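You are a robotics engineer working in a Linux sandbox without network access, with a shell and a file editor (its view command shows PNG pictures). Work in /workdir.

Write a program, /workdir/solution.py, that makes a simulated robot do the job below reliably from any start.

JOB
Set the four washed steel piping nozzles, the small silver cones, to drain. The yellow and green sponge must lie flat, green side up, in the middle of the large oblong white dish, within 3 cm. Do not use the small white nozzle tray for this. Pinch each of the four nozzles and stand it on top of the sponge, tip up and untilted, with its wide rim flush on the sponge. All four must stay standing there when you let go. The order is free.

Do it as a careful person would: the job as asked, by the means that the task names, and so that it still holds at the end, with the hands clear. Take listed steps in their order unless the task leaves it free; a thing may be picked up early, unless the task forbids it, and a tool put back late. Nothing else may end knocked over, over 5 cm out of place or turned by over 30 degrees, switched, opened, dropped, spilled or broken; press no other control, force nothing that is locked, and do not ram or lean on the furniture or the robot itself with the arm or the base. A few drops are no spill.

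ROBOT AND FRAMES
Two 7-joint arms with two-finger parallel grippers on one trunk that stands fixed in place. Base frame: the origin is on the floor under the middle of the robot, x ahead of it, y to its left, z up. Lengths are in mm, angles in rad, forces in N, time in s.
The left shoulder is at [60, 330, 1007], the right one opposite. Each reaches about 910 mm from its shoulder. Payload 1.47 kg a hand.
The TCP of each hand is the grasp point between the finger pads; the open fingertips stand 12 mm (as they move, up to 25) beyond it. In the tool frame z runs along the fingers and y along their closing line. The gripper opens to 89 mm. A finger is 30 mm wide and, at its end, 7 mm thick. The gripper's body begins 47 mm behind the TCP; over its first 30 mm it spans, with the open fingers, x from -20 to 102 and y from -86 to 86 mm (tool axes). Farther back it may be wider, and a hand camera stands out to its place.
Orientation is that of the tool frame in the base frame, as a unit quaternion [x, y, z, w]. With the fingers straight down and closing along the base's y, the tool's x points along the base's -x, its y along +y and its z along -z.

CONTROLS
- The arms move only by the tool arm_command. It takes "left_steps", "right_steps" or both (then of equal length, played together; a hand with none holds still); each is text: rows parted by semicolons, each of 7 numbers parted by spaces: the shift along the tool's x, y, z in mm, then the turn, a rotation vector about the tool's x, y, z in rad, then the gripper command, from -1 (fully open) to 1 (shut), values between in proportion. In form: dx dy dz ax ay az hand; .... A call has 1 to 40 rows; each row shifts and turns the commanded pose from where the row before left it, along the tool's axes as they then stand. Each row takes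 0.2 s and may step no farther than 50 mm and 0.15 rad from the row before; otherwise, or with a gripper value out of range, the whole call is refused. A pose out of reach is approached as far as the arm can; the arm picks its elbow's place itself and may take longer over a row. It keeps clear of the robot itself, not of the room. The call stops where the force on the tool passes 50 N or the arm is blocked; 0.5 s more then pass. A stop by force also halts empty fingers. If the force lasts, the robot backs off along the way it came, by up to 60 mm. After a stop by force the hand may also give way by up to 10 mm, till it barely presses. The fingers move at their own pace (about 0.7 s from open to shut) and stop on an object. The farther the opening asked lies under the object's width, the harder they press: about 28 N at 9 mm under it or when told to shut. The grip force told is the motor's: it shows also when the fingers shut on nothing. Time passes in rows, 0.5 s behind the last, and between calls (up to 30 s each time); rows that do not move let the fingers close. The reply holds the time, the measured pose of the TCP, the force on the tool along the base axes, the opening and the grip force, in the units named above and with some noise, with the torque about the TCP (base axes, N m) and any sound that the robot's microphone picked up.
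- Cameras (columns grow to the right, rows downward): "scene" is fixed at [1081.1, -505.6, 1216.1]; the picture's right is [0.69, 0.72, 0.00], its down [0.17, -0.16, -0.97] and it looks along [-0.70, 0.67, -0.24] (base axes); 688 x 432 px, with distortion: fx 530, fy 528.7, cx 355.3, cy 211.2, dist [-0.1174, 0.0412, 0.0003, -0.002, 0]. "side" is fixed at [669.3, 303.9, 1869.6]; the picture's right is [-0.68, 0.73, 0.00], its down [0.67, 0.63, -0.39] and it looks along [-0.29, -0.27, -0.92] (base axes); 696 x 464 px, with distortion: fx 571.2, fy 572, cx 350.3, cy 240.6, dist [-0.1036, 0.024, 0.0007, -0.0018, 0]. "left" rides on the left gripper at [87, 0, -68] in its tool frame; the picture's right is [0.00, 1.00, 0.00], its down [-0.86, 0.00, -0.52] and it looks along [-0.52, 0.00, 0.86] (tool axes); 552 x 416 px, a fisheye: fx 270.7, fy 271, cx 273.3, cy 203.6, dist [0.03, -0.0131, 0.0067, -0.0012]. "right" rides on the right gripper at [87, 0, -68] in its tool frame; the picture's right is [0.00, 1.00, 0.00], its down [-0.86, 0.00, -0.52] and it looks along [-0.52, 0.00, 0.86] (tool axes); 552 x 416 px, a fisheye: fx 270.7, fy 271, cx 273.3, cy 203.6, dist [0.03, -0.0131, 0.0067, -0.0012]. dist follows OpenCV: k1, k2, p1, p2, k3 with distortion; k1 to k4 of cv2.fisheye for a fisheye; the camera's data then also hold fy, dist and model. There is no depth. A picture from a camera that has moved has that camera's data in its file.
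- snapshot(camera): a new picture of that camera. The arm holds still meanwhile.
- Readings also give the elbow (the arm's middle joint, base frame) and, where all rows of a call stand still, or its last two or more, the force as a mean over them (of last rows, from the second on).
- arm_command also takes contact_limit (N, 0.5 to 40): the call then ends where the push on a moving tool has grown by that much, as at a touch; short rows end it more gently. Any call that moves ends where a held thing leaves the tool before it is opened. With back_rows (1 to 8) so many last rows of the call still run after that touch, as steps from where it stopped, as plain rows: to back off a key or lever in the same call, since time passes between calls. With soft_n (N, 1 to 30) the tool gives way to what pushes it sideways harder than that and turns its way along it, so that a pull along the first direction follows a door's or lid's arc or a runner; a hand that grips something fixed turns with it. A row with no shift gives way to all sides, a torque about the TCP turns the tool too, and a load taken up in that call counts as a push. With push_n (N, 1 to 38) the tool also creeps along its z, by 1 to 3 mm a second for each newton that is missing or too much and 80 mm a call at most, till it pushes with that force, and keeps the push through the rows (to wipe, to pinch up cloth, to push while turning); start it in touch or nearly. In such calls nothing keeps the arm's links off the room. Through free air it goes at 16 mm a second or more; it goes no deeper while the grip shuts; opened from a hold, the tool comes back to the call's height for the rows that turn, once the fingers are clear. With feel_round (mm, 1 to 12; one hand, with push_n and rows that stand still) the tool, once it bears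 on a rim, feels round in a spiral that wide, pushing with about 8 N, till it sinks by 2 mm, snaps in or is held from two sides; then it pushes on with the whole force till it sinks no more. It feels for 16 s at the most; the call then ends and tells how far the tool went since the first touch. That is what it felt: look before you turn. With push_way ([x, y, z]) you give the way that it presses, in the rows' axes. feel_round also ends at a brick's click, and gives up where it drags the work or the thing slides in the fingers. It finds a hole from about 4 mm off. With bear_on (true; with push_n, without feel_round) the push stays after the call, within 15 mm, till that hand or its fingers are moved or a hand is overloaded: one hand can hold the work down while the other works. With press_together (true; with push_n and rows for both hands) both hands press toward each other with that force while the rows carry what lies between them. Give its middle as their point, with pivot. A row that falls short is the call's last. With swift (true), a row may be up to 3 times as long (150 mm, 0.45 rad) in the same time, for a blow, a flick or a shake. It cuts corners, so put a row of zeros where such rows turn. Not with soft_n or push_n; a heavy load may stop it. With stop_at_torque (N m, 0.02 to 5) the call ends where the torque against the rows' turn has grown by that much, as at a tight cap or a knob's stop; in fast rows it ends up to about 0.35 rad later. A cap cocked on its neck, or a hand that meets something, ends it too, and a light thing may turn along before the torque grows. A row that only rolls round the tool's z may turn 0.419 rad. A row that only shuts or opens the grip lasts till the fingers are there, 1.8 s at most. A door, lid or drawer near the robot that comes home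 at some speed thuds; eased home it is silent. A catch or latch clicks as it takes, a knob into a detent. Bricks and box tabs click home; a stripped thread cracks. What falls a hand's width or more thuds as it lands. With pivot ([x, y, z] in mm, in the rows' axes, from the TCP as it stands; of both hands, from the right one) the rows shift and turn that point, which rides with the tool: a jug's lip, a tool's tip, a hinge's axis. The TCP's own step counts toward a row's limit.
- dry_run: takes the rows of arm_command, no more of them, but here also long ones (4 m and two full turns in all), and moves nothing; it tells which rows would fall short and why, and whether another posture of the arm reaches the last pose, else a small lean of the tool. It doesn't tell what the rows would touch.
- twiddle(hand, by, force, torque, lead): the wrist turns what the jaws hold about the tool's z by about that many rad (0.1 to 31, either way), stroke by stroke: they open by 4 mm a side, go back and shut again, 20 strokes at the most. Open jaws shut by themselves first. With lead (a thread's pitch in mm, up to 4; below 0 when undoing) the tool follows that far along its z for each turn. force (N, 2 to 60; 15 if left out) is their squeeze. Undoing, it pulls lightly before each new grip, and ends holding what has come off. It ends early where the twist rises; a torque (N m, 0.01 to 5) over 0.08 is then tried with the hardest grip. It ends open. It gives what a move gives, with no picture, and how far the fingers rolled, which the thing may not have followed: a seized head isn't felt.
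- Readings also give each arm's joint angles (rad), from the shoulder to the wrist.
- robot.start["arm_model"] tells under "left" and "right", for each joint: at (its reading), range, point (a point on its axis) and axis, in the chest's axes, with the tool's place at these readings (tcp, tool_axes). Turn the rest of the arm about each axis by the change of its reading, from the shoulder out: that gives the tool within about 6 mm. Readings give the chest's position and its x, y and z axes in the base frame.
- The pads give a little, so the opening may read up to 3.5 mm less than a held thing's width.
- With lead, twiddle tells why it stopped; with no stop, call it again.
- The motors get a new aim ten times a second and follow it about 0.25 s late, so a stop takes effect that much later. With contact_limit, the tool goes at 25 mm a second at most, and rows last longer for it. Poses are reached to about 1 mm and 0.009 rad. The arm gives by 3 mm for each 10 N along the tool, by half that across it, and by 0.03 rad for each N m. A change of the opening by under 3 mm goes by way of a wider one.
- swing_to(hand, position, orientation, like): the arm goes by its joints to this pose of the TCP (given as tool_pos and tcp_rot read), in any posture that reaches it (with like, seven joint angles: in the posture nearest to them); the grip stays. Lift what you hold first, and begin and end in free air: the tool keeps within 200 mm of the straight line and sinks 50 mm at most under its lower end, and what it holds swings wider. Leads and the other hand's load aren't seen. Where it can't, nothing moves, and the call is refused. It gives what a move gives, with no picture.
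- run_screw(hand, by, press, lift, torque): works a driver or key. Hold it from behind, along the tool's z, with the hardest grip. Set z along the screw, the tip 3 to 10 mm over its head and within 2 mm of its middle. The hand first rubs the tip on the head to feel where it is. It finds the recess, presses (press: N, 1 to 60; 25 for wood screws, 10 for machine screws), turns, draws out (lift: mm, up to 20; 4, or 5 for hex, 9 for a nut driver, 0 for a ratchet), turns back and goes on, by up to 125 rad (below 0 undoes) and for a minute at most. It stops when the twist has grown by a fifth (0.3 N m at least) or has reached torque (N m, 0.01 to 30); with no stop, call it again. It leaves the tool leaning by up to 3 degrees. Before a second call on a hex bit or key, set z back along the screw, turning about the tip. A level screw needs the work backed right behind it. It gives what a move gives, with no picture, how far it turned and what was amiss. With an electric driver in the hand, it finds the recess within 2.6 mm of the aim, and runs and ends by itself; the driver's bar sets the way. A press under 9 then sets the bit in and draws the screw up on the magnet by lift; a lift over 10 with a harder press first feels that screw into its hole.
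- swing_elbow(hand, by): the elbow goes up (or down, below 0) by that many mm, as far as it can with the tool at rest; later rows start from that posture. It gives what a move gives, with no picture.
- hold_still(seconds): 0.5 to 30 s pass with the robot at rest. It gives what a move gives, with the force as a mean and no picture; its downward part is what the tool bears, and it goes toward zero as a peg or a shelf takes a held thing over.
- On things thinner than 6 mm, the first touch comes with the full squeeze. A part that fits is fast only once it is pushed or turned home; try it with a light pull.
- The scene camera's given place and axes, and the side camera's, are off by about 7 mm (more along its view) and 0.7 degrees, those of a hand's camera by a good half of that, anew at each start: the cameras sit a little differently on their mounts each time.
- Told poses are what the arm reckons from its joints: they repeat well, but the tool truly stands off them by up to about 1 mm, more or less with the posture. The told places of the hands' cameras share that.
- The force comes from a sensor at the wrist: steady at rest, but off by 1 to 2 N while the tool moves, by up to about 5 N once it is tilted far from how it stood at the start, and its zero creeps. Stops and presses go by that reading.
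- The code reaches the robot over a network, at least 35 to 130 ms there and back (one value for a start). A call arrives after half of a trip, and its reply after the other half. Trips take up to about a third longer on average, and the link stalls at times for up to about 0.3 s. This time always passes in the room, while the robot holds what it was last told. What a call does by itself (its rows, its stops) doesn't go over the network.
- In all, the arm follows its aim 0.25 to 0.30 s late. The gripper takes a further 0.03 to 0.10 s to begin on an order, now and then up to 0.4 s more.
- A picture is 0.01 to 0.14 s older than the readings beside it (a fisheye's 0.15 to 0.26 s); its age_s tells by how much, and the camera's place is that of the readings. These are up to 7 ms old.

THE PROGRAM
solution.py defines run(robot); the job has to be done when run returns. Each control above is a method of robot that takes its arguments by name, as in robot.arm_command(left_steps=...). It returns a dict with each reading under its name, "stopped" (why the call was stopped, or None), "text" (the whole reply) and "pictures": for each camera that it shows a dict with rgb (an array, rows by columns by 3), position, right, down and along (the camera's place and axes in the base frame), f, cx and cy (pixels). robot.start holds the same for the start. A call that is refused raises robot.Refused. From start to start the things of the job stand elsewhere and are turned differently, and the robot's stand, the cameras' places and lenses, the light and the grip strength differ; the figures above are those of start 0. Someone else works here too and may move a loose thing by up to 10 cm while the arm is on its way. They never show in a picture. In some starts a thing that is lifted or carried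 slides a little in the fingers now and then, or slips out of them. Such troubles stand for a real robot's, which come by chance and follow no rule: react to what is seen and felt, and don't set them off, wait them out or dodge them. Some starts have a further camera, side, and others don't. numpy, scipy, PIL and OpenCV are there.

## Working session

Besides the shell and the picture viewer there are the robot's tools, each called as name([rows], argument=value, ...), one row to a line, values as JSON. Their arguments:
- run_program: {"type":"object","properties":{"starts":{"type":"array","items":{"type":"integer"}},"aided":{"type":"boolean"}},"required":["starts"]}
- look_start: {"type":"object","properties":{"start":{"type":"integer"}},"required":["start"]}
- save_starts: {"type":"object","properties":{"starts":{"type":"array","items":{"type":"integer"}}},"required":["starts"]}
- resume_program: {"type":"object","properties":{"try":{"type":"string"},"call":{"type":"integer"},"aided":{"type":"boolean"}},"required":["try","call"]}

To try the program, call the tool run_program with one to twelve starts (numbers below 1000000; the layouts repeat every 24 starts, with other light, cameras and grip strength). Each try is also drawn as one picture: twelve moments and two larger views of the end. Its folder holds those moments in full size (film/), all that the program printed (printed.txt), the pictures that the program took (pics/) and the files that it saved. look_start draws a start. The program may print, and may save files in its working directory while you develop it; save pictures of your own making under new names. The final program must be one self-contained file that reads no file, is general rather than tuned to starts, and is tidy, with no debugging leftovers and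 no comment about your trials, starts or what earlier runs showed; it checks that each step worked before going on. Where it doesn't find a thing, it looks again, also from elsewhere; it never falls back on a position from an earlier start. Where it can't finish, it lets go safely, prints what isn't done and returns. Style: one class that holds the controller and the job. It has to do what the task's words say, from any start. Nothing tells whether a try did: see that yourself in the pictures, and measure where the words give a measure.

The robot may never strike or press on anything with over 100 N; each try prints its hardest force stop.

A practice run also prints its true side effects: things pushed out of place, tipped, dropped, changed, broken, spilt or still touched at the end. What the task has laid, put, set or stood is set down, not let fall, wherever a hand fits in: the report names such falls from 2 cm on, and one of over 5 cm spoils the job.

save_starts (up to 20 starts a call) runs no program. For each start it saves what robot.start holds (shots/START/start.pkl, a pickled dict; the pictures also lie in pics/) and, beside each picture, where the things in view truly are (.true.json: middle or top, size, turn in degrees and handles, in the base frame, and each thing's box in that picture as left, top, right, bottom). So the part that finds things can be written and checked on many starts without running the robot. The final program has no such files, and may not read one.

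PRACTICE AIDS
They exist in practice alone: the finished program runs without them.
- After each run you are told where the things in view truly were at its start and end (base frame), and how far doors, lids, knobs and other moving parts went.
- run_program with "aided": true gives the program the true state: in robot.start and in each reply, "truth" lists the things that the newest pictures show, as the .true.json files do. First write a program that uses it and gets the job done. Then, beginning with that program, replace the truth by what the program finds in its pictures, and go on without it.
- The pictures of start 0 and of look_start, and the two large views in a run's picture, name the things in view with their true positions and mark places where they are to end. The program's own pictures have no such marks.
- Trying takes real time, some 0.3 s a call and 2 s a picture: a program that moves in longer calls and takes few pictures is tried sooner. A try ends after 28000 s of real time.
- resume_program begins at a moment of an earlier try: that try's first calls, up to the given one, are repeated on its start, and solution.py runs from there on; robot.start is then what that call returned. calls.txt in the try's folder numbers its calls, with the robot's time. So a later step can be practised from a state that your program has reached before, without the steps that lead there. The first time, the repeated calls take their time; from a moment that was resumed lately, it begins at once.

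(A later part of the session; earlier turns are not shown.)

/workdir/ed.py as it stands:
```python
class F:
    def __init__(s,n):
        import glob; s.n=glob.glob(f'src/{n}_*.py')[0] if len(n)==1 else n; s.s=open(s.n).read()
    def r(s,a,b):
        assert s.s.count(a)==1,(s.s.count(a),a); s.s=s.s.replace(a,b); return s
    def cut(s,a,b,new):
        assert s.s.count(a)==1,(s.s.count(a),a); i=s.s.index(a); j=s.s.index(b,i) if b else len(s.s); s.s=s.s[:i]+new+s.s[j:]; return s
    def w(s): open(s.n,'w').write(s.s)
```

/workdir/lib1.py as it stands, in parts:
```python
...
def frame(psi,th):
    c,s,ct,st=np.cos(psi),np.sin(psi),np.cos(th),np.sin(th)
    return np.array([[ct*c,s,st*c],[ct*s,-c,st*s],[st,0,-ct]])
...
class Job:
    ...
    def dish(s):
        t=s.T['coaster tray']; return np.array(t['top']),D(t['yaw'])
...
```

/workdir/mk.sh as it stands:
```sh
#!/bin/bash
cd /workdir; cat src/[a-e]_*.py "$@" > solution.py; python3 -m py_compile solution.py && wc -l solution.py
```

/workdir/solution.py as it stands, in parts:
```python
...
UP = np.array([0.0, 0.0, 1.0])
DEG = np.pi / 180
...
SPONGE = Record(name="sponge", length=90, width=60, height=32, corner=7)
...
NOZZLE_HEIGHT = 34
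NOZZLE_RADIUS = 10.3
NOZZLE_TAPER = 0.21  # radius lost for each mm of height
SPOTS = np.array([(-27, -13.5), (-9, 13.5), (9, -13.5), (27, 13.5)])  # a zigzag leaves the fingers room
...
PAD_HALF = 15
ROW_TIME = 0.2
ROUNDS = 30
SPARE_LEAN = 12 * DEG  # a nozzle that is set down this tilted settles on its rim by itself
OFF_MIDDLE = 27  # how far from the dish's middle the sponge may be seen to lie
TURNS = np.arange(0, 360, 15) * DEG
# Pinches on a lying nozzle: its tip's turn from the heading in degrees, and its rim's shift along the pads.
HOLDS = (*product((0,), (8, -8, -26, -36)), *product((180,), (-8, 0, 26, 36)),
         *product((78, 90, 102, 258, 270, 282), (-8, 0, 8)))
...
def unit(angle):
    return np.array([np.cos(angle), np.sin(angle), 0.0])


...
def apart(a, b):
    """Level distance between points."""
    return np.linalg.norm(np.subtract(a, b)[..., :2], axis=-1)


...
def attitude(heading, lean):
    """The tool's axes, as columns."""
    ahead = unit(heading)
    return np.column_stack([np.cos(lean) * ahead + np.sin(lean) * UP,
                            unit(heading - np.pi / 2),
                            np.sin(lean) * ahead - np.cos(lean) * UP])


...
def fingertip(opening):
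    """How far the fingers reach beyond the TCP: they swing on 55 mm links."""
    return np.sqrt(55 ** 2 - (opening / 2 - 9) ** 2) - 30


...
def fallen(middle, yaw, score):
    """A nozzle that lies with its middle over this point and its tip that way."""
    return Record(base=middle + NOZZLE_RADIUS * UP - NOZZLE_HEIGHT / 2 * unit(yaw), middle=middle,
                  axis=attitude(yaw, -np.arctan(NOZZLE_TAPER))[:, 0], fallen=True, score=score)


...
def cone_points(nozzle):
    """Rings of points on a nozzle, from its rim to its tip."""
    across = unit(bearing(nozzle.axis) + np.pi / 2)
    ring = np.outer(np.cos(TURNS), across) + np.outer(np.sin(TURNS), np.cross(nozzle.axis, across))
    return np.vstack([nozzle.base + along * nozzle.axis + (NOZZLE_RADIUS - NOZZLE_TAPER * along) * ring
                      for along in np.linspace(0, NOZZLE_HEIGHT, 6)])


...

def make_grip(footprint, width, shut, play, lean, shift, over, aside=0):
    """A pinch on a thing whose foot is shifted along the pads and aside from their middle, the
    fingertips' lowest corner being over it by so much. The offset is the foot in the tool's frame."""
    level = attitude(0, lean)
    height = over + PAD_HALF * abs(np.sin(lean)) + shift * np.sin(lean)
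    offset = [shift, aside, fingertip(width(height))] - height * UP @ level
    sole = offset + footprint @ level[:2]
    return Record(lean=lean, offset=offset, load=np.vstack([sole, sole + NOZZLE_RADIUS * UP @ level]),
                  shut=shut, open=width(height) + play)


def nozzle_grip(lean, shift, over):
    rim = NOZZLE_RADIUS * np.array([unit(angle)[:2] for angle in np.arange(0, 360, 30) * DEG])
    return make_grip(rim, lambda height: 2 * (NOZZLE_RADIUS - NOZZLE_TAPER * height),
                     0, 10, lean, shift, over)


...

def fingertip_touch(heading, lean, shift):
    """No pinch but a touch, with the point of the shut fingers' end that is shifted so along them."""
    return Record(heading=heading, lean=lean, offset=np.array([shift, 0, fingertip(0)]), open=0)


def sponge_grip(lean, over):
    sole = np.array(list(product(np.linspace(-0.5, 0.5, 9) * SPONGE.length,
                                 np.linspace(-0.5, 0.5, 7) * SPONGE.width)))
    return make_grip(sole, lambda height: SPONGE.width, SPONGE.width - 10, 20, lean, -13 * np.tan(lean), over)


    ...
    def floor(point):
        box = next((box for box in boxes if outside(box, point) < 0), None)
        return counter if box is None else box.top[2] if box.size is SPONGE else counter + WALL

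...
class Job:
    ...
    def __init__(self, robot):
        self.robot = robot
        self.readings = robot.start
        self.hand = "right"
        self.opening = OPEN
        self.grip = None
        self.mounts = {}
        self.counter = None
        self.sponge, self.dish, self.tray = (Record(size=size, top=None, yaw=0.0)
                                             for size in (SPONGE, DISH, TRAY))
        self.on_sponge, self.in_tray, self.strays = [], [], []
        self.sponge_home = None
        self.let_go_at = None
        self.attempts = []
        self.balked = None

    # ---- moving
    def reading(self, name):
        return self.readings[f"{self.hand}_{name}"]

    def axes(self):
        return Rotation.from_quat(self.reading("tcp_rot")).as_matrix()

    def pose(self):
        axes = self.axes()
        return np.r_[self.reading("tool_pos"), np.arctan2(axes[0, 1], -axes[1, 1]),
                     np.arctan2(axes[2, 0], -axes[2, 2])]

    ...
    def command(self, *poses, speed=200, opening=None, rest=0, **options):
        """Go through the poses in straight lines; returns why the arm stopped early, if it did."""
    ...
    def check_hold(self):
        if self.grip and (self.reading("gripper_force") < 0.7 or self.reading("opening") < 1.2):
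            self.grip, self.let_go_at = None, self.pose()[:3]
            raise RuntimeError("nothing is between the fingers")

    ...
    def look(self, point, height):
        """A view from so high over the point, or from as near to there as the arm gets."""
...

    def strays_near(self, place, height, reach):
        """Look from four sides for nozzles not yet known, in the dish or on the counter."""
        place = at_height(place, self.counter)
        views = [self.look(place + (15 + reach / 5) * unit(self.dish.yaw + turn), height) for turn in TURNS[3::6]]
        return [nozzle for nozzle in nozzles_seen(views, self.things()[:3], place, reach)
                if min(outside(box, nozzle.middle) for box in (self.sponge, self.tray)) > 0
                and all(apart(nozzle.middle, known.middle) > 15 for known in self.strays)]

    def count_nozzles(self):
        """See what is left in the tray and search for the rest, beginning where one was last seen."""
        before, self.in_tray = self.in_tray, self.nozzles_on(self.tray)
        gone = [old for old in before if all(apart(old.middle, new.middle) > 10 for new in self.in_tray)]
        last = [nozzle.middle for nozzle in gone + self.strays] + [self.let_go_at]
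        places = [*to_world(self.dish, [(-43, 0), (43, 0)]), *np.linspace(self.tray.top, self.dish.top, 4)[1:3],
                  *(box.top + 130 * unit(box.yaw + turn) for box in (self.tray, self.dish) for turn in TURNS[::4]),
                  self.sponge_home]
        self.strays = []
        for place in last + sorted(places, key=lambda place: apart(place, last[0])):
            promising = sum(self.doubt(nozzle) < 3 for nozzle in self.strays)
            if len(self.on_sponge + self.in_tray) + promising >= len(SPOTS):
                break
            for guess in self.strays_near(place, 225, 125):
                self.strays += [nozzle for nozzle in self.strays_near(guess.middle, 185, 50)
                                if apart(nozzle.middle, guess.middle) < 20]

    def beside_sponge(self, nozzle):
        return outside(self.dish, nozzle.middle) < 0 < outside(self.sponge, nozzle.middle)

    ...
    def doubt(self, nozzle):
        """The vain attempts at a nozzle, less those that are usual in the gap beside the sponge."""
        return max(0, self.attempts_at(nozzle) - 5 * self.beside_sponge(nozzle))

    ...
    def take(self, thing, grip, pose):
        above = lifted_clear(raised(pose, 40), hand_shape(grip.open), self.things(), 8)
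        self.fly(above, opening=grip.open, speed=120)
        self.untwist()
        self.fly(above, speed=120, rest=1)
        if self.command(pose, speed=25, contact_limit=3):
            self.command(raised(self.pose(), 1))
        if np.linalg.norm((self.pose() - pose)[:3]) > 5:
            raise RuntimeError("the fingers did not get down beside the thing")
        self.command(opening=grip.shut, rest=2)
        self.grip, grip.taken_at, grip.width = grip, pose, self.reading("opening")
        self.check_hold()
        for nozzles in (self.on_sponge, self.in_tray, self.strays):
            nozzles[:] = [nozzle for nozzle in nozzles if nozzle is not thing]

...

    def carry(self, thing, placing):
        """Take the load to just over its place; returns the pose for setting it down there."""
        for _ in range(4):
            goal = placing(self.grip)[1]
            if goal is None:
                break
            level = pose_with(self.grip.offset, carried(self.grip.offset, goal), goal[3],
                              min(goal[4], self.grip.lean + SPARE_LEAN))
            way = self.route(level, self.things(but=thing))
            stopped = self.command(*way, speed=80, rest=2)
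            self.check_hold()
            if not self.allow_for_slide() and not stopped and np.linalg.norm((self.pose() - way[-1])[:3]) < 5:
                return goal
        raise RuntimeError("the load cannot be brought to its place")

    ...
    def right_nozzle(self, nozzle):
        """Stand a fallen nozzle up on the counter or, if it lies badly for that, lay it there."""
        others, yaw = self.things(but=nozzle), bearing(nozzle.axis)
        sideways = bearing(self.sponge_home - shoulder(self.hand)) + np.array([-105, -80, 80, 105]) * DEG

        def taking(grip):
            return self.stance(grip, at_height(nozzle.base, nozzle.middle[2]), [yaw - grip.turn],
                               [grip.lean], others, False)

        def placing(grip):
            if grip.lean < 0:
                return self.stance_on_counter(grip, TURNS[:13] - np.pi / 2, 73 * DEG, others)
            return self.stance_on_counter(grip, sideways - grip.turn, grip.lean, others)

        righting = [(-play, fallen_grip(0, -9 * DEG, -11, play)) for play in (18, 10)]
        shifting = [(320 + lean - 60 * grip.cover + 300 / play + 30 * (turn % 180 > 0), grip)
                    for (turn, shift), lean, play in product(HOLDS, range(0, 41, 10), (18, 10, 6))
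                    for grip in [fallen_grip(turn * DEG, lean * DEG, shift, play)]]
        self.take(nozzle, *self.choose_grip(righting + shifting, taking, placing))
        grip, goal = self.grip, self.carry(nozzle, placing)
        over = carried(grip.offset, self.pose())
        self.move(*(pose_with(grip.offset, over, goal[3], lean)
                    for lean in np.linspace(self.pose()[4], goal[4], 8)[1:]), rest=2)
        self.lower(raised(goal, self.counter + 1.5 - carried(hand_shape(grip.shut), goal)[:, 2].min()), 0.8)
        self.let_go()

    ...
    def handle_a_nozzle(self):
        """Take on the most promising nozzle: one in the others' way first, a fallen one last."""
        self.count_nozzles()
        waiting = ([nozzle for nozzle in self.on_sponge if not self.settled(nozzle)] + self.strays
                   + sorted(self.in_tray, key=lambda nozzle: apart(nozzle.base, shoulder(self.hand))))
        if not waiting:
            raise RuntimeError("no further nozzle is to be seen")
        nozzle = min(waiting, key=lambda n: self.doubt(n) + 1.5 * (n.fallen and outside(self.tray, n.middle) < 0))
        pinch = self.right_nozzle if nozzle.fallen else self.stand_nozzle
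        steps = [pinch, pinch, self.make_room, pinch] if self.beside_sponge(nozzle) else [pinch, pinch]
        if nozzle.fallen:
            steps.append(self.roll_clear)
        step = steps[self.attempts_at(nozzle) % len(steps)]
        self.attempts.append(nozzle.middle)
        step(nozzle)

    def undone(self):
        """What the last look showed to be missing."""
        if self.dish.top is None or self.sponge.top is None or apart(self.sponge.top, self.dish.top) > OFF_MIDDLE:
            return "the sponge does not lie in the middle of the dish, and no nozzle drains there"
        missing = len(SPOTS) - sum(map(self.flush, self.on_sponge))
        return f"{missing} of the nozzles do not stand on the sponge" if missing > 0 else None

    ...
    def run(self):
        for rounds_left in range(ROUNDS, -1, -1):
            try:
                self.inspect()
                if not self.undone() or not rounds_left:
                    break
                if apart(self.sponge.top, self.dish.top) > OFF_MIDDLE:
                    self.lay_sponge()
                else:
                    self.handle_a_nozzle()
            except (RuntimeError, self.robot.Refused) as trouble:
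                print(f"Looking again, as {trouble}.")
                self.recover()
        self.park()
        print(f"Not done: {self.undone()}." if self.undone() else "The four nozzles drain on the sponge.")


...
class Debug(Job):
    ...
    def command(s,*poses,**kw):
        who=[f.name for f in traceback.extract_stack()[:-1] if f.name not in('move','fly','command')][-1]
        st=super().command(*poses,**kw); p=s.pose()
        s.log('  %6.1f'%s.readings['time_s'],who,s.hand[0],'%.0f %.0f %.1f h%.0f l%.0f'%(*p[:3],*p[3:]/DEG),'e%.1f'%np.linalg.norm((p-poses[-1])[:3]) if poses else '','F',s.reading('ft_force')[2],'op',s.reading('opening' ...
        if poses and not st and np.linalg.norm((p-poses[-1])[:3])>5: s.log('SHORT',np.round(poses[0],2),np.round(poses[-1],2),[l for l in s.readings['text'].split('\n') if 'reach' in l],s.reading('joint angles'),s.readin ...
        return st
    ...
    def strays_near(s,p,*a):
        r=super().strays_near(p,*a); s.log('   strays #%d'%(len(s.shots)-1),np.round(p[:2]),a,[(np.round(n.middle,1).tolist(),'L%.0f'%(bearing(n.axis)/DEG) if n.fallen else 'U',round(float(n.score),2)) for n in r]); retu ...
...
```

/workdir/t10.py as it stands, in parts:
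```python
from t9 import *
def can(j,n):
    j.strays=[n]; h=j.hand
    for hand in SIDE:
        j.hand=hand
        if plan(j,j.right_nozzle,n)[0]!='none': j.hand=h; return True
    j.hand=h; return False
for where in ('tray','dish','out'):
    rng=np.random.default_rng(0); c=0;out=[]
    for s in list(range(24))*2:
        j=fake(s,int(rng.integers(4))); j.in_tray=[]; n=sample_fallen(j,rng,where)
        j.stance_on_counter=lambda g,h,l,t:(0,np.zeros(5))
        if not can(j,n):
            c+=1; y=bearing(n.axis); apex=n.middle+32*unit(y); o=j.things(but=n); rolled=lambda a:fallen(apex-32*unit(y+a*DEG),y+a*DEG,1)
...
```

```bash
cd /workdir && python3 - <<'E'
from ed import F
a=F('a')
a.r("HOLDS = (*product((0,), (8, -8, -26, -36)), *product((180,), (-8, 0, 26, 36)),","HOLDS = (*product((0,), (11, 8, -8, -26, -36)), *product((180,), (-11, -8, 0, 26, 36)),")
a.r("ROUNDS = 30\n","ROUNDS = 30\nSEARCHES = 3  # how often in a row the counter is searched in vain for a missing nozzle\nSEARCH_HEIGHT = 230  # of the camera; it keeps the fingers above a drinking glass\n")
a.cut("def make_grip(","def nozzle_grip(",'''def pad_height(lean, shift, over):
    """How high the fingers' end is at this shift along the pads when its lowest corner is that far over a floor."""
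    return over + PAD_HALF * abs(np.sin(lean)) + shift * np.sin(lean)


def make_grip(footprint, width, shut, play, lean, shift, height, aside=0):
    """A pinch on a thing whose foot is shifted along the pads, aside from their middle and at this
    height under the fingers' end. The offset is the foot in the tool's frame."""
    level = attitude(0, lean)
    offset = [shift, aside, fingertip(width)] - height * UP @ level
    sole = offset + footprint @ level[:2]
    return Record(lean=lean, offset=offset, load=np.vstack([sole, sole + NOZZLE_RADIUS * UP @ level]),
                  shut=shut, open=width + play)


''')
a.cut("    return make_grip(rim,","def fingertip_touch(",'''    height = pad_height(lean, shift, over)
    return make_grip(rim, 2 * (NOZZLE_RADIUS - NOZZLE_TAPER * height), 0, 10, lean, shift, height)


def fallen_grip(turn, lean, shift, play):
    """For a lying nozzle whose tip is turned so from the heading; its foot is under its rim.
    None if the pads would not come down to its widest part."""
    body, height = cone_points(fallen(NOZZLE_HEIGHT / 2 * unit(turn), turn, 0)), pad_height(lean, shift, 1)
    along, _, beyond = ((body - height * UP) @ attitude(0, lean)).T
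    between = np.abs(along + shift) < PAD_HALF
    pinched = body[between & (beyond < -1), 1]
    if not len(pinched) or np.ptp(pinched) < np.ptp(body[between, 1]) - 1:
        return None
    grip = make_grip(body[::3, :2], np.ptp(pinched), max(0, np.ptp(pinched) - 10), play, lean, shift, height,
                     (pinched.min() + pinched.max()) / 2)
    grip.turn, grip.cover = turn, len(pinched) / len(body)
    return grip


''')
a.r("    return make_grip(sole, lambda height: SPONGE.width, SPONGE.width - 10, 20, lean, -13 * np.tan(lean), over)","    shift = -13 * np.tan(lean)\n    return make_grip(sole, SPONGE.width, SPONGE.width - 10, 20, lean, shift, pad_height(lean, shift, over))")
a.w()
e=F('e')
e.r("for grip in [fallen_grip(turn * DEG, lean * DEG, shift, play)]]","for grip in [fallen_grip(turn * DEG, lean * DEG, shift, play)] if grip]")
e.r("def strays_near(self, place, height, reach):","def strays_near(self, place, reach):")
e.r("        views = [self.look(place + (15 + reach / 5) * unit(self.dish.yaw + turn), height) for turn in TURNS[3::6]]","        views = [self.look(place + (20 + reach / 6) * unit(self.dish.yaw + turn), SEARCH_HEIGHT)\n                 for turn in TURNS[3::6]]")
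e.cut("            promising = sum(","    def beside_sponge",'''            credible = sum(self.doubt(nozzle) < 3 or (nozzle.fallen and nozzle.score > 0.5) for nozzle in self.strays)
            if len(self.on_sponge + self.in_tray) + credible >= len(SPOTS):
                break
            for guess in self.strays_near(place, 125):
                self.strays += [nozzle for nozzle in self.strays_near(guess.middle, 50)
                                if apart(nozzle.middle, guess.middle) < 15 and abs(nozzle.axis @ guess.axis) > 0.85]

''')
e.cut("        if np.linalg.norm((self.pose() - pose)[:3]) > 5:\n            raise RuntimeError(\"the fingers did","    def carry(",'''        short = (self.pose() - pose)[:3]
        if np.linalg.norm(short) > 8:
            raise RuntimeError("the fingers did not get down beside the thing")
        self.command(opening=grip.shut, rest=2)
        self.grip, grip.taken_at, grip.width = grip, pose, self.reading("opening")
        self.check_hold()
        if short[2] > 2:
            self.load_hangs_lower(short[2])
        for nozzles in (self.on_sponge, self.in_tray, self.strays):
            nozzles[:] = [nozzle for nozzle in nozzles if nozzle is not thing]

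    def load_hangs_lower(self, by):
        shift = by * UP @ self.axes()
        self.grip.offset, self.grip.load = self.grip.offset - shift, self.grip.load - shift

    def allow_for_slide(self):
        """A cone that slides down lets the fingers close, which tells how far it went; returns whether it did."""
        closed = self.grip.width - self.reading("opening")
        if closed > 1:
            self.grip.width -= closed
            self.load_hangs_lower(closed / (2 * NOZZLE_TAPER))
        return closed > 1

''')
e.r("        self.attempts = []\n","        self.attempts = []\n        self.vain_searches = 0\n")
e.r("        if not waiting:\n","        self.vain_searches = 0 if waiting else self.vain_searches + 1\n        if not waiting:\n")
e.r("if not self.undone() or not rounds_left:","if not self.undone() or not rounds_left or self.vain_searches == SEARCHES:")
e.w()
E
./mk.sh; python3 - <<'E'
from solution import *
import good_027 as G
for (t,s) in HOLDS[:13]: print(t,s,[(l,round(g.open-10),round(g.cover,2)) for l in range(0,41,10) for g in [fallen_grip(t*DEG,l*DEG,s,10)] if g])
for f,a in (('fallen_grip',(0,-9*DEG,-11,18)),('nozzle_grip',(0.3,4,9)),('sponge_grip',(0.4,6))):
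    g,h=globals()[f](*a),getattr(G,f)(*a); print(g.offset-h.offset,g.open-h.open,g.shut-h.shut)
E
python3 t10.py
```

```text
1244 solution.py
0 11 [(0, 21, 0.13), (10, 21, 0.07), (20, 20, 0.04)]
0 8 [(0, 21, 0.19), (10, 21, 0.1), (20, 21, 0.09)]
0 -8 [(0, 21, 0.51), (10, 21, 0.43), (20, 21, 0.27), (30, 21, 0.22), (40, 21, 0.17)]
0 -26 [(0, 15, 0.47), (10, 15, 0.37), (20, 17, 0.32), (30, 18, 0.31), (40, 20, 0.28)]
0 -36 [(0, 9, 0.26), (10, 12, 0.26), (20, 12, 0.22), (30, 14, 0.24), (40, 15, 0.29)]
180 -11 [(0, 21, 0.13), (10, 21, 0.13), (20, 21, 0.19), (30, 21, 0.22), (40, 21, 0.22)]
180 -8 [(0, 21, 0.19), (10, 21, 0.25), (20, 21, 0.25), (30, 21, 0.24), (40, 21, 0.28)]
180 0 [(0, 21, 0.4), (10, 21, 0.35), (20, 21, 0.33), (30, 21, 0.31), (40, 20, 0.3)]
180 26 [(0, 15, 0.47), (10, 15, 0.36)]
180 36 [(0, 9, 0.26)]
78 -8 [(0, 36, 0.68), (10, 36, 0.58)]
78 0 [(0, 36, 0.74), (10, 36, 0.51)]
78 8 [(0, 36, 0.44)]
[0. 0. 0.] 0.0 0.0
[0. 0. 0.] 0.0 0
[0. 0. 0.] 0 0
tray 15 OK40 OK20 OK10 OK10 OK20 OK20 OK20 OK10 OK10 OK20 OK30 OK20 OK30 OK20 OK20
dish 26 OK50 OK20 OK10 OK30 OK20 OK30 OK10 OK10 b50 b10 OK20 b50 OK20 b30 b10 b20 OK20 OK20 b40 b40 b40 b10 OK10 OK20 OK60 b20
out 3 b20 OK10 b20
```

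```bash
cd /workdir && ./mk.sh && wc -l solution.py && python3 -c "import ast;ast.parse(open('solution.py').read())" && ls
```

```text
1244 solution.py
1244 solution.py
__pycache__
aided1.py
base.py
crop.py
crop2.py
crop3.py
dbg.py
dv.py
ed.py
fake.py
good_027.py
kin.py
lg.sh
lg2.sh
lg3.sh
lib1.py
mk.sh
mkset.py
mont.py
pics
runs
sets.pkl
sets.py
shots
show.py
solution.py
src
src_029
st.py
start0
t1.py
t10.py
t11.py
t12.py
t13.py
t14.py
t15.py
t16.py
t17.py
t18.py
t19.py
t2.py
t20.py
t21.py
t22.py
t23.py
t24.py
t3.py
t4.py
t5.py
t6.py
t7.py
t8.py
t9.py
t_box.py
t_lat.py
t_stay.py
t_str.py
t_tip.py
tail1.py
tru.py
v1.py
x1.py
x2.py
x3.py
x4.py
x5.py
x6.py
```

run_program(starts=[200,201,202,203,204,205,206,207,208,209,210,211])

```text
start 200: the program ran to its end; ended at 313 s after 191 calls; force stops 0; side effects: none; picture: runs/036_start200/film.png
truly, at the start (base frame, mm): sponge middle [421.0, 218.0, 926.0]; coaster tray top [660.0, 118.0, 914.0], turned -55.0 degrees; star nozzle middle [626.0, -45.0, 931.0], turned 135.0 degrees; round nozzle middle [605.0, -24.0, 931.0], turned 135.0 degrees; leaf nozzle middle [584.0, -3.0, 931.0], turned 135.0 degrees; fluted nozzle middle [563.0, 18.0, 931.0], turned 135.0 degrees; nozzle tray middle [595.0, -13.0, 920.0], turned 135.0 degrees; white dish middle [660.0, 118.0, 920.0], turned -55.0 degrees
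truly, at the end (base frame, mm): sponge middle [657.0, 104.0, 930.0]; coaster tray top [660.0, 118.0, 914.0], turned -55.0 degrees; star nozzle middle [660.0, 90.0, 963.0], turned -110.0 degrees; round nozzle middle [656.0, 121.0, 963.0], turned 160.0 degrees; leaf nozzle middle [627.0, 102.0, 963.0], turned 163.0 degrees; fluted nozzle middle [688.0, 110.0, 963.0], turned 157.0 degrees
truly, parts that move: top kitchen unit drawer slides from 0 (shut) to 475 (open) mm: 0 at the start, 0 to 0 on the way, 0 at the end; second kitchen unit drawer slides from 0 (shut) to 475 (open) mm: 0 at the start, 0 to 0 on the way, 0 at the end
Looking again, as the sponge is no longer where it was.
Looking again, as nothing is between the fingers.
The four nozzles drain on the sponge.

start 201: the program ran to its end; ended at 242 s after 133 calls; force stops 0; side effects: none; picture: runs/036_start201/film.png
truly, at the start (base frame, mm): sponge middle [317.0, 5.0, 926.0]; coaster tray top [498.0, 119.0, 914.0], turned -35.0 degrees; star nozzle middle [524.0, -219.0, 931.0], turned 135.0 degrees; round nozzle middle [503.0, -197.0, 931.0], turned 135.0 degrees; leaf nozzle middle [482.0, -176.0, 931.0], turned 135.0 degrees; fluted nozzle middle [460.0, -155.0, 931.0], turned 135.0 degrees; nozzle tray middle [492.0, -187.0, 920.0], turned 135.0 degrees; white dish middle [498.0, 119.0, 920.0], turned -35.0 degrees
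truly, at the end (base frame, mm): sponge middle [498.0, 118.0, 930.0]; coaster tray top [498.0, 119.0, 914.0], turned -35.0 degrees; star nozzle middle [469.0, 115.0, 963.0], turned 177.0 degrees; round nozzle middle [503.0, 103.0, 963.0], turned -109.0 degrees; leaf nozzle middle [495.0, 134.0, 963.0], turned 161.0 degrees; fluted nozzle middle [528.0, 122.0, 963.0], turned 162.0 degrees
truly, parts that move: top kitchen unit drawer slides from 0 (shut) to 475 (open) mm: 0 at the start, 0 to 0 on the way, 0 at the end; second kitchen unit drawer slides from 0 (shut) to 475 (open) mm: 0 at the start, 0 to 0 on the way, 0 at the end
The four nozzles drain on the sponge.

start 202: the program ran to its end; ended at 258 s after 144 calls; force stops 0; side effects: none; picture: runs/036_start202/film.png
truly, at the start (base frame, mm): sponge middle [525.0, -86.0, 926.0]; coaster tray top [601.0, 92.0, 914.0], turned -84.0 degrees; star nozzle middle [665.0, -227.0, 931.0], turned 135.0 degrees; round nozzle middle [644.0, -206.0, 931.0], turned 135.0 degrees; leaf nozzle middle [623.0, -185.0, 931.0], turned 135.0 degrees; fluted nozzle middle [602.0, -163.0, 931.0], turned 135.0 degrees; white dish middle [601.0, 92.0, 920.0], turned -84.0 degrees; nozzle tray middle [634.0, -195.0, 920.0], turned 135.0 degrees; top kitchen unit drawer middle [612.0, -10.0, 788.0], slid to 0.0 (shut 0.0, open 475.0)
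truly, at the end (base frame, mm): sponge middle [600.0, 91.0, 930.0]; coaster tray top [601.0, 92.0, 914.0], turned -84.0 degrees; star nozzle middle [588.0, 64.0, 963.0], turned -113.0 degrees; round nozzle middle [585.0, 96.0, 963.0], turned 172.0 degrees; leaf nozzle middle [616.0, 86.0, 963.0], turned 107.0 degrees; fluted nozzle middle [614.0, 118.0, 963.0], turned -144.0 degrees
truly, parts that move: top kitchen unit drawer slides from 0 (shut) to 475 (open) mm: 0 at the start, 0 to 0 on the way, 0 at the end; second kitchen unit drawer slides from 0 (shut) to 475 (open) mm: 0 at the start, 0 to 0 on the way, 0 at the end
The four nozzles drain on the sponge.

start 203: the program ran to its end; ended at 264 s after 144 calls; force stops 0; side effects: none; picture: runs/036_start203/film.png
truly, at the start (base frame, mm): sponge middle [408.0, 128.0, 926.0]; coaster tray top [695.0, -101.0, 916.0], turned -61.0 degrees; star nozzle middle [544.0, -198.0, 931.0], turned 135.0 degrees; round nozzle middle [523.0, -177.0, 931.0], turned 135.0 degrees; leaf nozzle middle [502.0, -156.0, 931.0], turned 135.0 degrees; fluted nozzle middle [481.0, -134.0, 931.0], turned 135.0 degrees; nozzle tray middle [513.0, -166.0, 920.0], turned 135.0 degrees; white dish middle [695.0, -101.0, 922.0], turned -61.0 degrees; top kitchen unit drawer middle [577.0, 26.0, 788.0], slid to 0.0 (shut 0.0, open 475.0)
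truly, at the end (base frame, mm): sponge middle [695.0, -103.0, 932.0]; coaster tray top [695.0, -101.0, 916.0], turned -61.0 degrees; star nozzle middle [671.0, -124.0, 965.0], turned -136.0 degrees; round nozzle middle [682.0, -93.0, 965.0], turned 150.0 degrees; leaf nozzle middle [706.0, -115.0, 965.0], turned -165.0 degrees; fluted nozzle middle [720.0, -84.0, 965.0], turned -166.0 degrees
truly, parts that move: top kitchen unit drawer slides from 0 (shut) to 475 (open) mm: 0 at the start, 0 to 0 on the way, 0 at the end; tap spout turns from 0 (shut) to 60 (open) degrees: 0 at the start, 0 to 0 on the way, 0 at the end
The four nozzles drain on the sponge.

start 204: the program ran to its end; ended at 247 s after 135 calls; force stops 0; side effects: none; picture: runs/036_start204/film.png
truly, at the start (base frame, mm): sponge middle [371.0, 179.0, 926.0]; coaster tray top [557.0, 247.0, 914.0], turned 145.0 degrees; star nozzle middle [556.0, -115.0, 931.0], turned 135.0 degrees; round nozzle middle [535.0, -94.0, 931.0], turned 135.0 degrees; leaf nozzle middle [514.0, -73.0, 931.0], turned 135.0 degrees; fluted nozzle middle [493.0, -52.0, 931.0], turned 135.0 degrees; nozzle tray middle [525.0, -83.0, 920.0], turned 135.0 degrees; white dish middle [557.0, 247.0, 920.0], turned 145.0 degrees
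truly, at the end (base frame, mm): sponge middle [558.0, 247.0, 930.0]; coaster tray top [557.0, 247.0, 914.0], turned 145.0 degrees; star nozzle middle [531.0, 236.0, 963.0], turned -154.0 degrees; round nozzle middle [567.0, 234.0, 963.0], turned -95.0 degrees; leaf nozzle middle [551.0, 262.0, 963.0], turned 175.0 degrees; fluted nozzle middle [587.0, 259.0, 963.0], turned 175.0 degrees
truly, parts that move: top kitchen unit drawer slides from 0 (shut) to 475 (open) mm: 0 at the start, 0 to 0 on the way, 0 at the end; second kitchen unit drawer slides from 0 (shut) to 475 (open) mm: 0 at the start, 0 to 0 on the way, 0 at the end
The four nozzles drain on the sponge.

start 205: the program ran to its end; ended at 705 s after 403 calls; force stops 0; side effects: none; picture: runs/036_start205/film.png
truly, at the start (base frame, mm): sponge middle [575.0, 86.0, 926.0]; coaster tray top [582.0, 317.0, 914.0], turned -72.0 degrees; star nozzle middle [569.0, -60.0, 931.0], turned 135.0 degrees; round nozzle middle [548.0, -39.0, 931.0], turned 135.0 degrees; leaf nozzle middle [527.0, -18.0, 931.0], turned 135.0 degrees; fluted nozzle middle [506.0, 4.0, 931.0], turned 135.0 degrees; nozzle tray middle [537.0, -28.0, 920.0], turned 135.0 degrees; white dish middle [582.0, 317.0, 920.0], turned -72.0 degrees
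truly, at the end (base frame, mm): sponge middle [582.0, 318.0, 930.0]; coaster tray top [582.0, 317.0, 914.0], turned -72.0 degrees; star nozzle middle [591.0, 308.0, 963.0], turned -86.0 degrees; round nozzle middle [555.0, 303.0, 963.0], turned -37.0 degrees; leaf nozzle middle [571.0, 331.0, 963.0], turned 112.0 degrees; fluted nozzle middle [608.0, 334.0, 963.0], turned -176.0 degrees
truly, parts that move: top kitchen unit drawer slides from 0 (shut) to 475 (open) mm: 0 at the start, 0 to 0 on the way, 0 at the end; second kitchen unit drawer slides from 0 (shut) to 475 (open) mm: 0 at the start, 0 to 0 on the way, 0 at the end; third kitchen unit drawer slides from 0 (shut) to 475 (open) mm: 0 at the start, 0 to 0 on the way, 0 at the end
Looking again, as nothing is between the fingers.
Looking again, as nothing is between the fingers.
Looking again, as nothing is between the fingers.
Looking again, as nothing is between the fingers.
The four nozzles drain on the sponge.

start 206: the program ran to its end; ended at 238 s after 132 calls; force stops 0; side effects: none; picture: runs/036_start206/film.png
truly, at the start (base frame, mm): sponge middle [376.0, 109.0, 926.0]; coaster tray top [605.0, 214.0, 914.0], turned 103.0 degrees; star nozzle middle [561.0, -182.0, 931.0], turned 135.0 degrees; round nozzle middle [540.0, -161.0, 931.0], turned 135.0 degrees; leaf nozzle middle [518.0, -139.0, 931.0], turned 135.0 degrees; fluted nozzle middle [497.0, -118.0, 931.0], turned 135.0 degrees; white dish middle [605.0, 214.0, 920.0], turned 103.0 degrees; nozzle tray middle [529.0, -150.0, 920.0], turned 135.0 degrees; top kitchen unit drawer middle [577.0, 26.0, 788.0], slid to 0.0 (shut 0.0, open 475.0)
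truly, at the end (base frame, mm): sponge middle [605.0, 213.0, 930.0]; coaster tray top [605.0, 214.0, 914.0], turned 103.0 degrees; star nozzle middle [576.0, 207.0, 963.0], turned -167.0 degrees; round nozzle middle [609.0, 196.0, 963.0], turned -108.0 degrees; leaf nozzle middle [599.0, 228.0, 963.0], turned 163.0 degrees; fluted nozzle middle [635.0, 217.0, 963.0], turned 162.0 degrees
truly, parts that move: top kitchen unit drawer slides from 0 (shut) to 475 (open) mm: 0 at the start, 0 to 0 on the way, 0 at the end; second kitchen unit drawer slides from 0 (shut) to 475 (open) mm: 0 at the start, 0 to 0 on the way, 0 at the end
The four nozzles drain on the sponge.

start 207: the program ran to its end; ended at 270 s after 153 calls; force stops 0; side effects: none; picture: runs/036_start207/film.png
truly, at the start (base frame, mm): sponge middle [331.0, -1.0, 926.0]; coaster tray top [497.0, 64.0, 914.0], turned -137.0 degrees; star nozzle middle [525.0, -217.0, 931.0], turned 135.0 degrees; round nozzle middle [504.0, -196.0, 931.0], turned 135.0 degrees; leaf nozzle middle [483.0, -175.0, 931.0], turned 135.0 degrees; fluted nozzle middle [462.0, -153.0, 931.0], turned 135.0 degrees; nozzle tray middle [494.0, -185.0, 920.0], turned 135.0 degrees; white dish middle [497.0, 64.0, 920.0], turned -137.0 degrees
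truly, at the end (base frame, mm): sponge middle [496.0, 63.0, 930.0]; coaster tray top [497.0, 64.0, 914.0], turned -137.0 degrees; star nozzle middle [468.0, 65.0, 963.0], turned 178.0 degrees; round nozzle middle [496.0, 48.0, 963.0], turned -122.0 degrees; leaf nozzle middle [495.0, 79.0, 963.0], turned 148.0 degrees; fluted nozzle middle [526.0, 60.0, 963.0], turned 149.0 degrees
truly, parts that move: top kitchen unit drawer slides from 0 (shut) to 475 (open) mm: 0 at the start, 0 to 0 on the way, 0 at the end; second kitchen unit drawer slides from 0 (shut) to 475 (open) mm: 0 at the start, 0 to 0 on the way, 0 at the end
Looking again, as nothing is between the fingers.
The four nozzles drain on the sponge.

start 208: the program ran to its end; ended at 301 s after 160 calls; force stops 0; side effects: none; picture: runs/036_start208/film.png
truly, at the start (base frame, mm): sponge middle [566.0, 223.0, 926.0]; coaster tray top [456.0, 21.0, 914.0], turned 85.0 degrees; star nozzle middle [669.0, -160.0, 931.0], turned 135.0 degrees; round nozzle middle [648.0, -139.0, 931.0], turned 135.0 degrees; leaf nozzle middle [626.0, -117.0, 931.0], turned 135.0 degrees; fluted nozzle middle [605.0, -96.0, 931.0], turned 135.0 degrees; white dish middle [456.0, 21.0, 920.0], turned 85.0 degrees; nozzle tray middle [637.0, -128.0, 920.0], turned 135.0 degrees
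truly, at the end (base frame, mm): sponge middle [454.0, 18.0, 930.0]; coaster tray top [456.0, 20.0, 914.0], turned 85.0 degrees; star nozzle middle [454.0, 1.0, 963.0], turned -124.0 degrees; round nozzle middle [484.0, 13.0, 963.0], turned 176.0 degrees; leaf nozzle middle [424.0, 22.0, 963.0], turned -154.0 degrees; fluted nozzle middle [455.0, 34.0, 963.0], turned -139.0 degrees
truly, parts that move: top kitchen unit drawer slides from 0 (shut) to 475 (open) mm: 0 at the start, 0 to 0 on the way, 0 at the end; second kitchen unit drawer slides from 0 (shut) to 475 (open) mm: 0 at the start, 0 to 0 on the way, 0 at the end
Looking again, as the right hand has no room or reach for a grip.
The four nozzles drain on the sponge.

start 209: the program ran to its end; ended at 251 s after 135 calls; force stops 0; side effects: none; picture: runs/036_start209/film.png
truly, at the start (base frame, mm): sponge middle [337.0, 134.0, 926.0]; coaster tray top [549.0, 304.0, 914.0], turned -118.0 degrees; star nozzle middle [551.0, -121.0, 931.0], turned 135.0 degrees; round nozzle middle [530.0, -100.0, 931.0], turned 135.0 degrees; leaf nozzle middle [508.0, -78.0, 931.0], turned 135.0 degrees; fluted nozzle middle [487.0, -57.0, 931.0], turned 135.0 degrees; nozzle tray middle [519.0, -89.0, 920.0], turned 135.0 degrees; white dish middle [549.0, 304.0, 920.0], turned -118.0 degrees; top kitchen unit drawer middle [577.0, 96.0, 788.0], slid to 0.0 (shut 0.0, open 475.0)
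truly, at the end (base frame, mm): sponge middle [550.0, 302.0, 930.0]; coaster tray top [549.0, 304.0, 914.0], turned -118.0 degrees; star nozzle middle [523.0, 287.0, 963.0], turned -149.0 degrees; round nozzle middle [559.0, 288.0, 963.0], turned -89.0 degrees; leaf nozzle middle [540.0, 314.0, 963.0], turned -179.0 degrees; fluted nozzle middle [577.0, 316.0, 963.0], turned -178.0 degrees; white dish middle [549.0, 304.0, 920.0], turned -118.0 degrees
truly, parts that move: top kitchen unit drawer slides from 0 (shut) to 475 (open) mm: 0 at the start, 0 to 0 on the way, 0 at the end; second kitchen unit drawer slides from 0 (shut) to 475 (open) mm: 0 at the start, 0 to 0 on the way, 0 at the end
The four nozzles drain on the sponge.

start 210: the program ran to its end; ended at 627 s after 363 calls; force stops 0; side effects: none; picture: runs/036_start210/film.png
truly, at the start (base frame, mm): sponge middle [434.0, -37.0, 926.0]; coaster tray top [595.0, 165.0, 914.0], turned 75.0 degrees; star nozzle middle [667.0, -146.0, 931.0], turned 135.0 degrees; round nozzle middle [646.0, -125.0, 931.0], turned 135.0 degrees; leaf nozzle middle [624.0, -104.0, 931.0], turned 135.0 degrees; fluted nozzle middle [603.0, -83.0, 931.0], turned 135.0 degrees; white dish middle [595.0, 165.0, 920.0], turned 75.0 degrees; nozzle tray middle [635.0, -115.0, 920.0], turned 135.0 degrees
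truly, at the end (base frame, mm): sponge middle [587.0, 177.0, 930.0]; coaster tray top [599.0, 180.0, 914.0], turned 75.0 degrees; star nozzle middle [575.0, 149.0, 963.0], turned -124.0 degrees; round nozzle middle [574.0, 183.0, 963.0], turned -167.0 degrees; leaf nozzle middle [602.0, 173.0, 963.0], turned 19.0 degrees; fluted nozzle middle [599.0, 206.0, 963.0], turned -108.0 degrees
truly, parts that move: top kitchen unit drawer slides from 0 (shut) to 475 (open) mm: 0 at the start, 0 to 0 on the way, 0 at the end; second kitchen unit drawer slides from 0 (shut) to 475 (open) mm: 0 at the start, 0 to 0 on the way, 0 at the end; third kitchen unit drawer slides from 0 (shut) to 475 (open) mm: 0 at the start, 0 to 0 on the way, 0 at the end
Looking again, as nothing is between the fingers.
Looking again, as nothing is between the fingers.
Looking again, as the sponge is no longer where it was.
The four nozzles drain on the sponge.

start 211: the program ran to its end; ended at 423 s after 242 calls; force stops 0; side effects: none; picture: runs/036_start211/film.png
truly, at the start (base frame, mm): sponge middle [453.0, 15.0, 926.0]; coaster tray top [617.0, 274.0, 914.0], turned -168.0 degrees; star nozzle middle [603.0, -94.0, 931.0], turned 135.0 degrees; round nozzle middle [582.0, -73.0, 931.0], turned 135.0 degrees; leaf nozzle middle [561.0, -52.0, 931.0], turned 135.0 degrees; fluted nozzle middle [540.0, -30.0, 931.0], turned 135.0 degrees; nozzle tray middle [571.0, -62.0, 920.0], turned 135.0 degrees; white dish middle [617.0, 274.0, 920.0], turned -168.0 degrees
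truly, at the end (base frame, mm): sponge middle [618.0, 273.0, 930.0]; coaster tray top [617.0, 274.0, 914.0], turned -168.0 degrees; star nozzle middle [592.0, 260.0, 963.0], turned -45.0 degrees; round nozzle middle [628.0, 260.0, 963.0], turned -165.0 degrees; leaf nozzle middle [610.0, 287.0, 963.0], turned 178.0 degrees; fluted nozzle middle [647.0, 286.0, 963.0], turned 178.0 degrees
truly, parts that move: top kitchen unit drawer slides from 0 (shut) to 475 (open) mm: 0 at the start, 0 to 0 on the way, 0 at the end; second kitchen unit drawer slides from 0 (shut) to 475 (open) mm: 0 at the start, 0 to 0 on the way, 0 at the end; third kitchen unit drawer slides from 0 (shut) to 475 (open) mm: 0 at the start, 0 to 0 on the way, 0 at the end
Looking again, as nothing is between the fingers.
Looking again, as nothing is between the fingers.
The four nozzles drain on the sponge.
```

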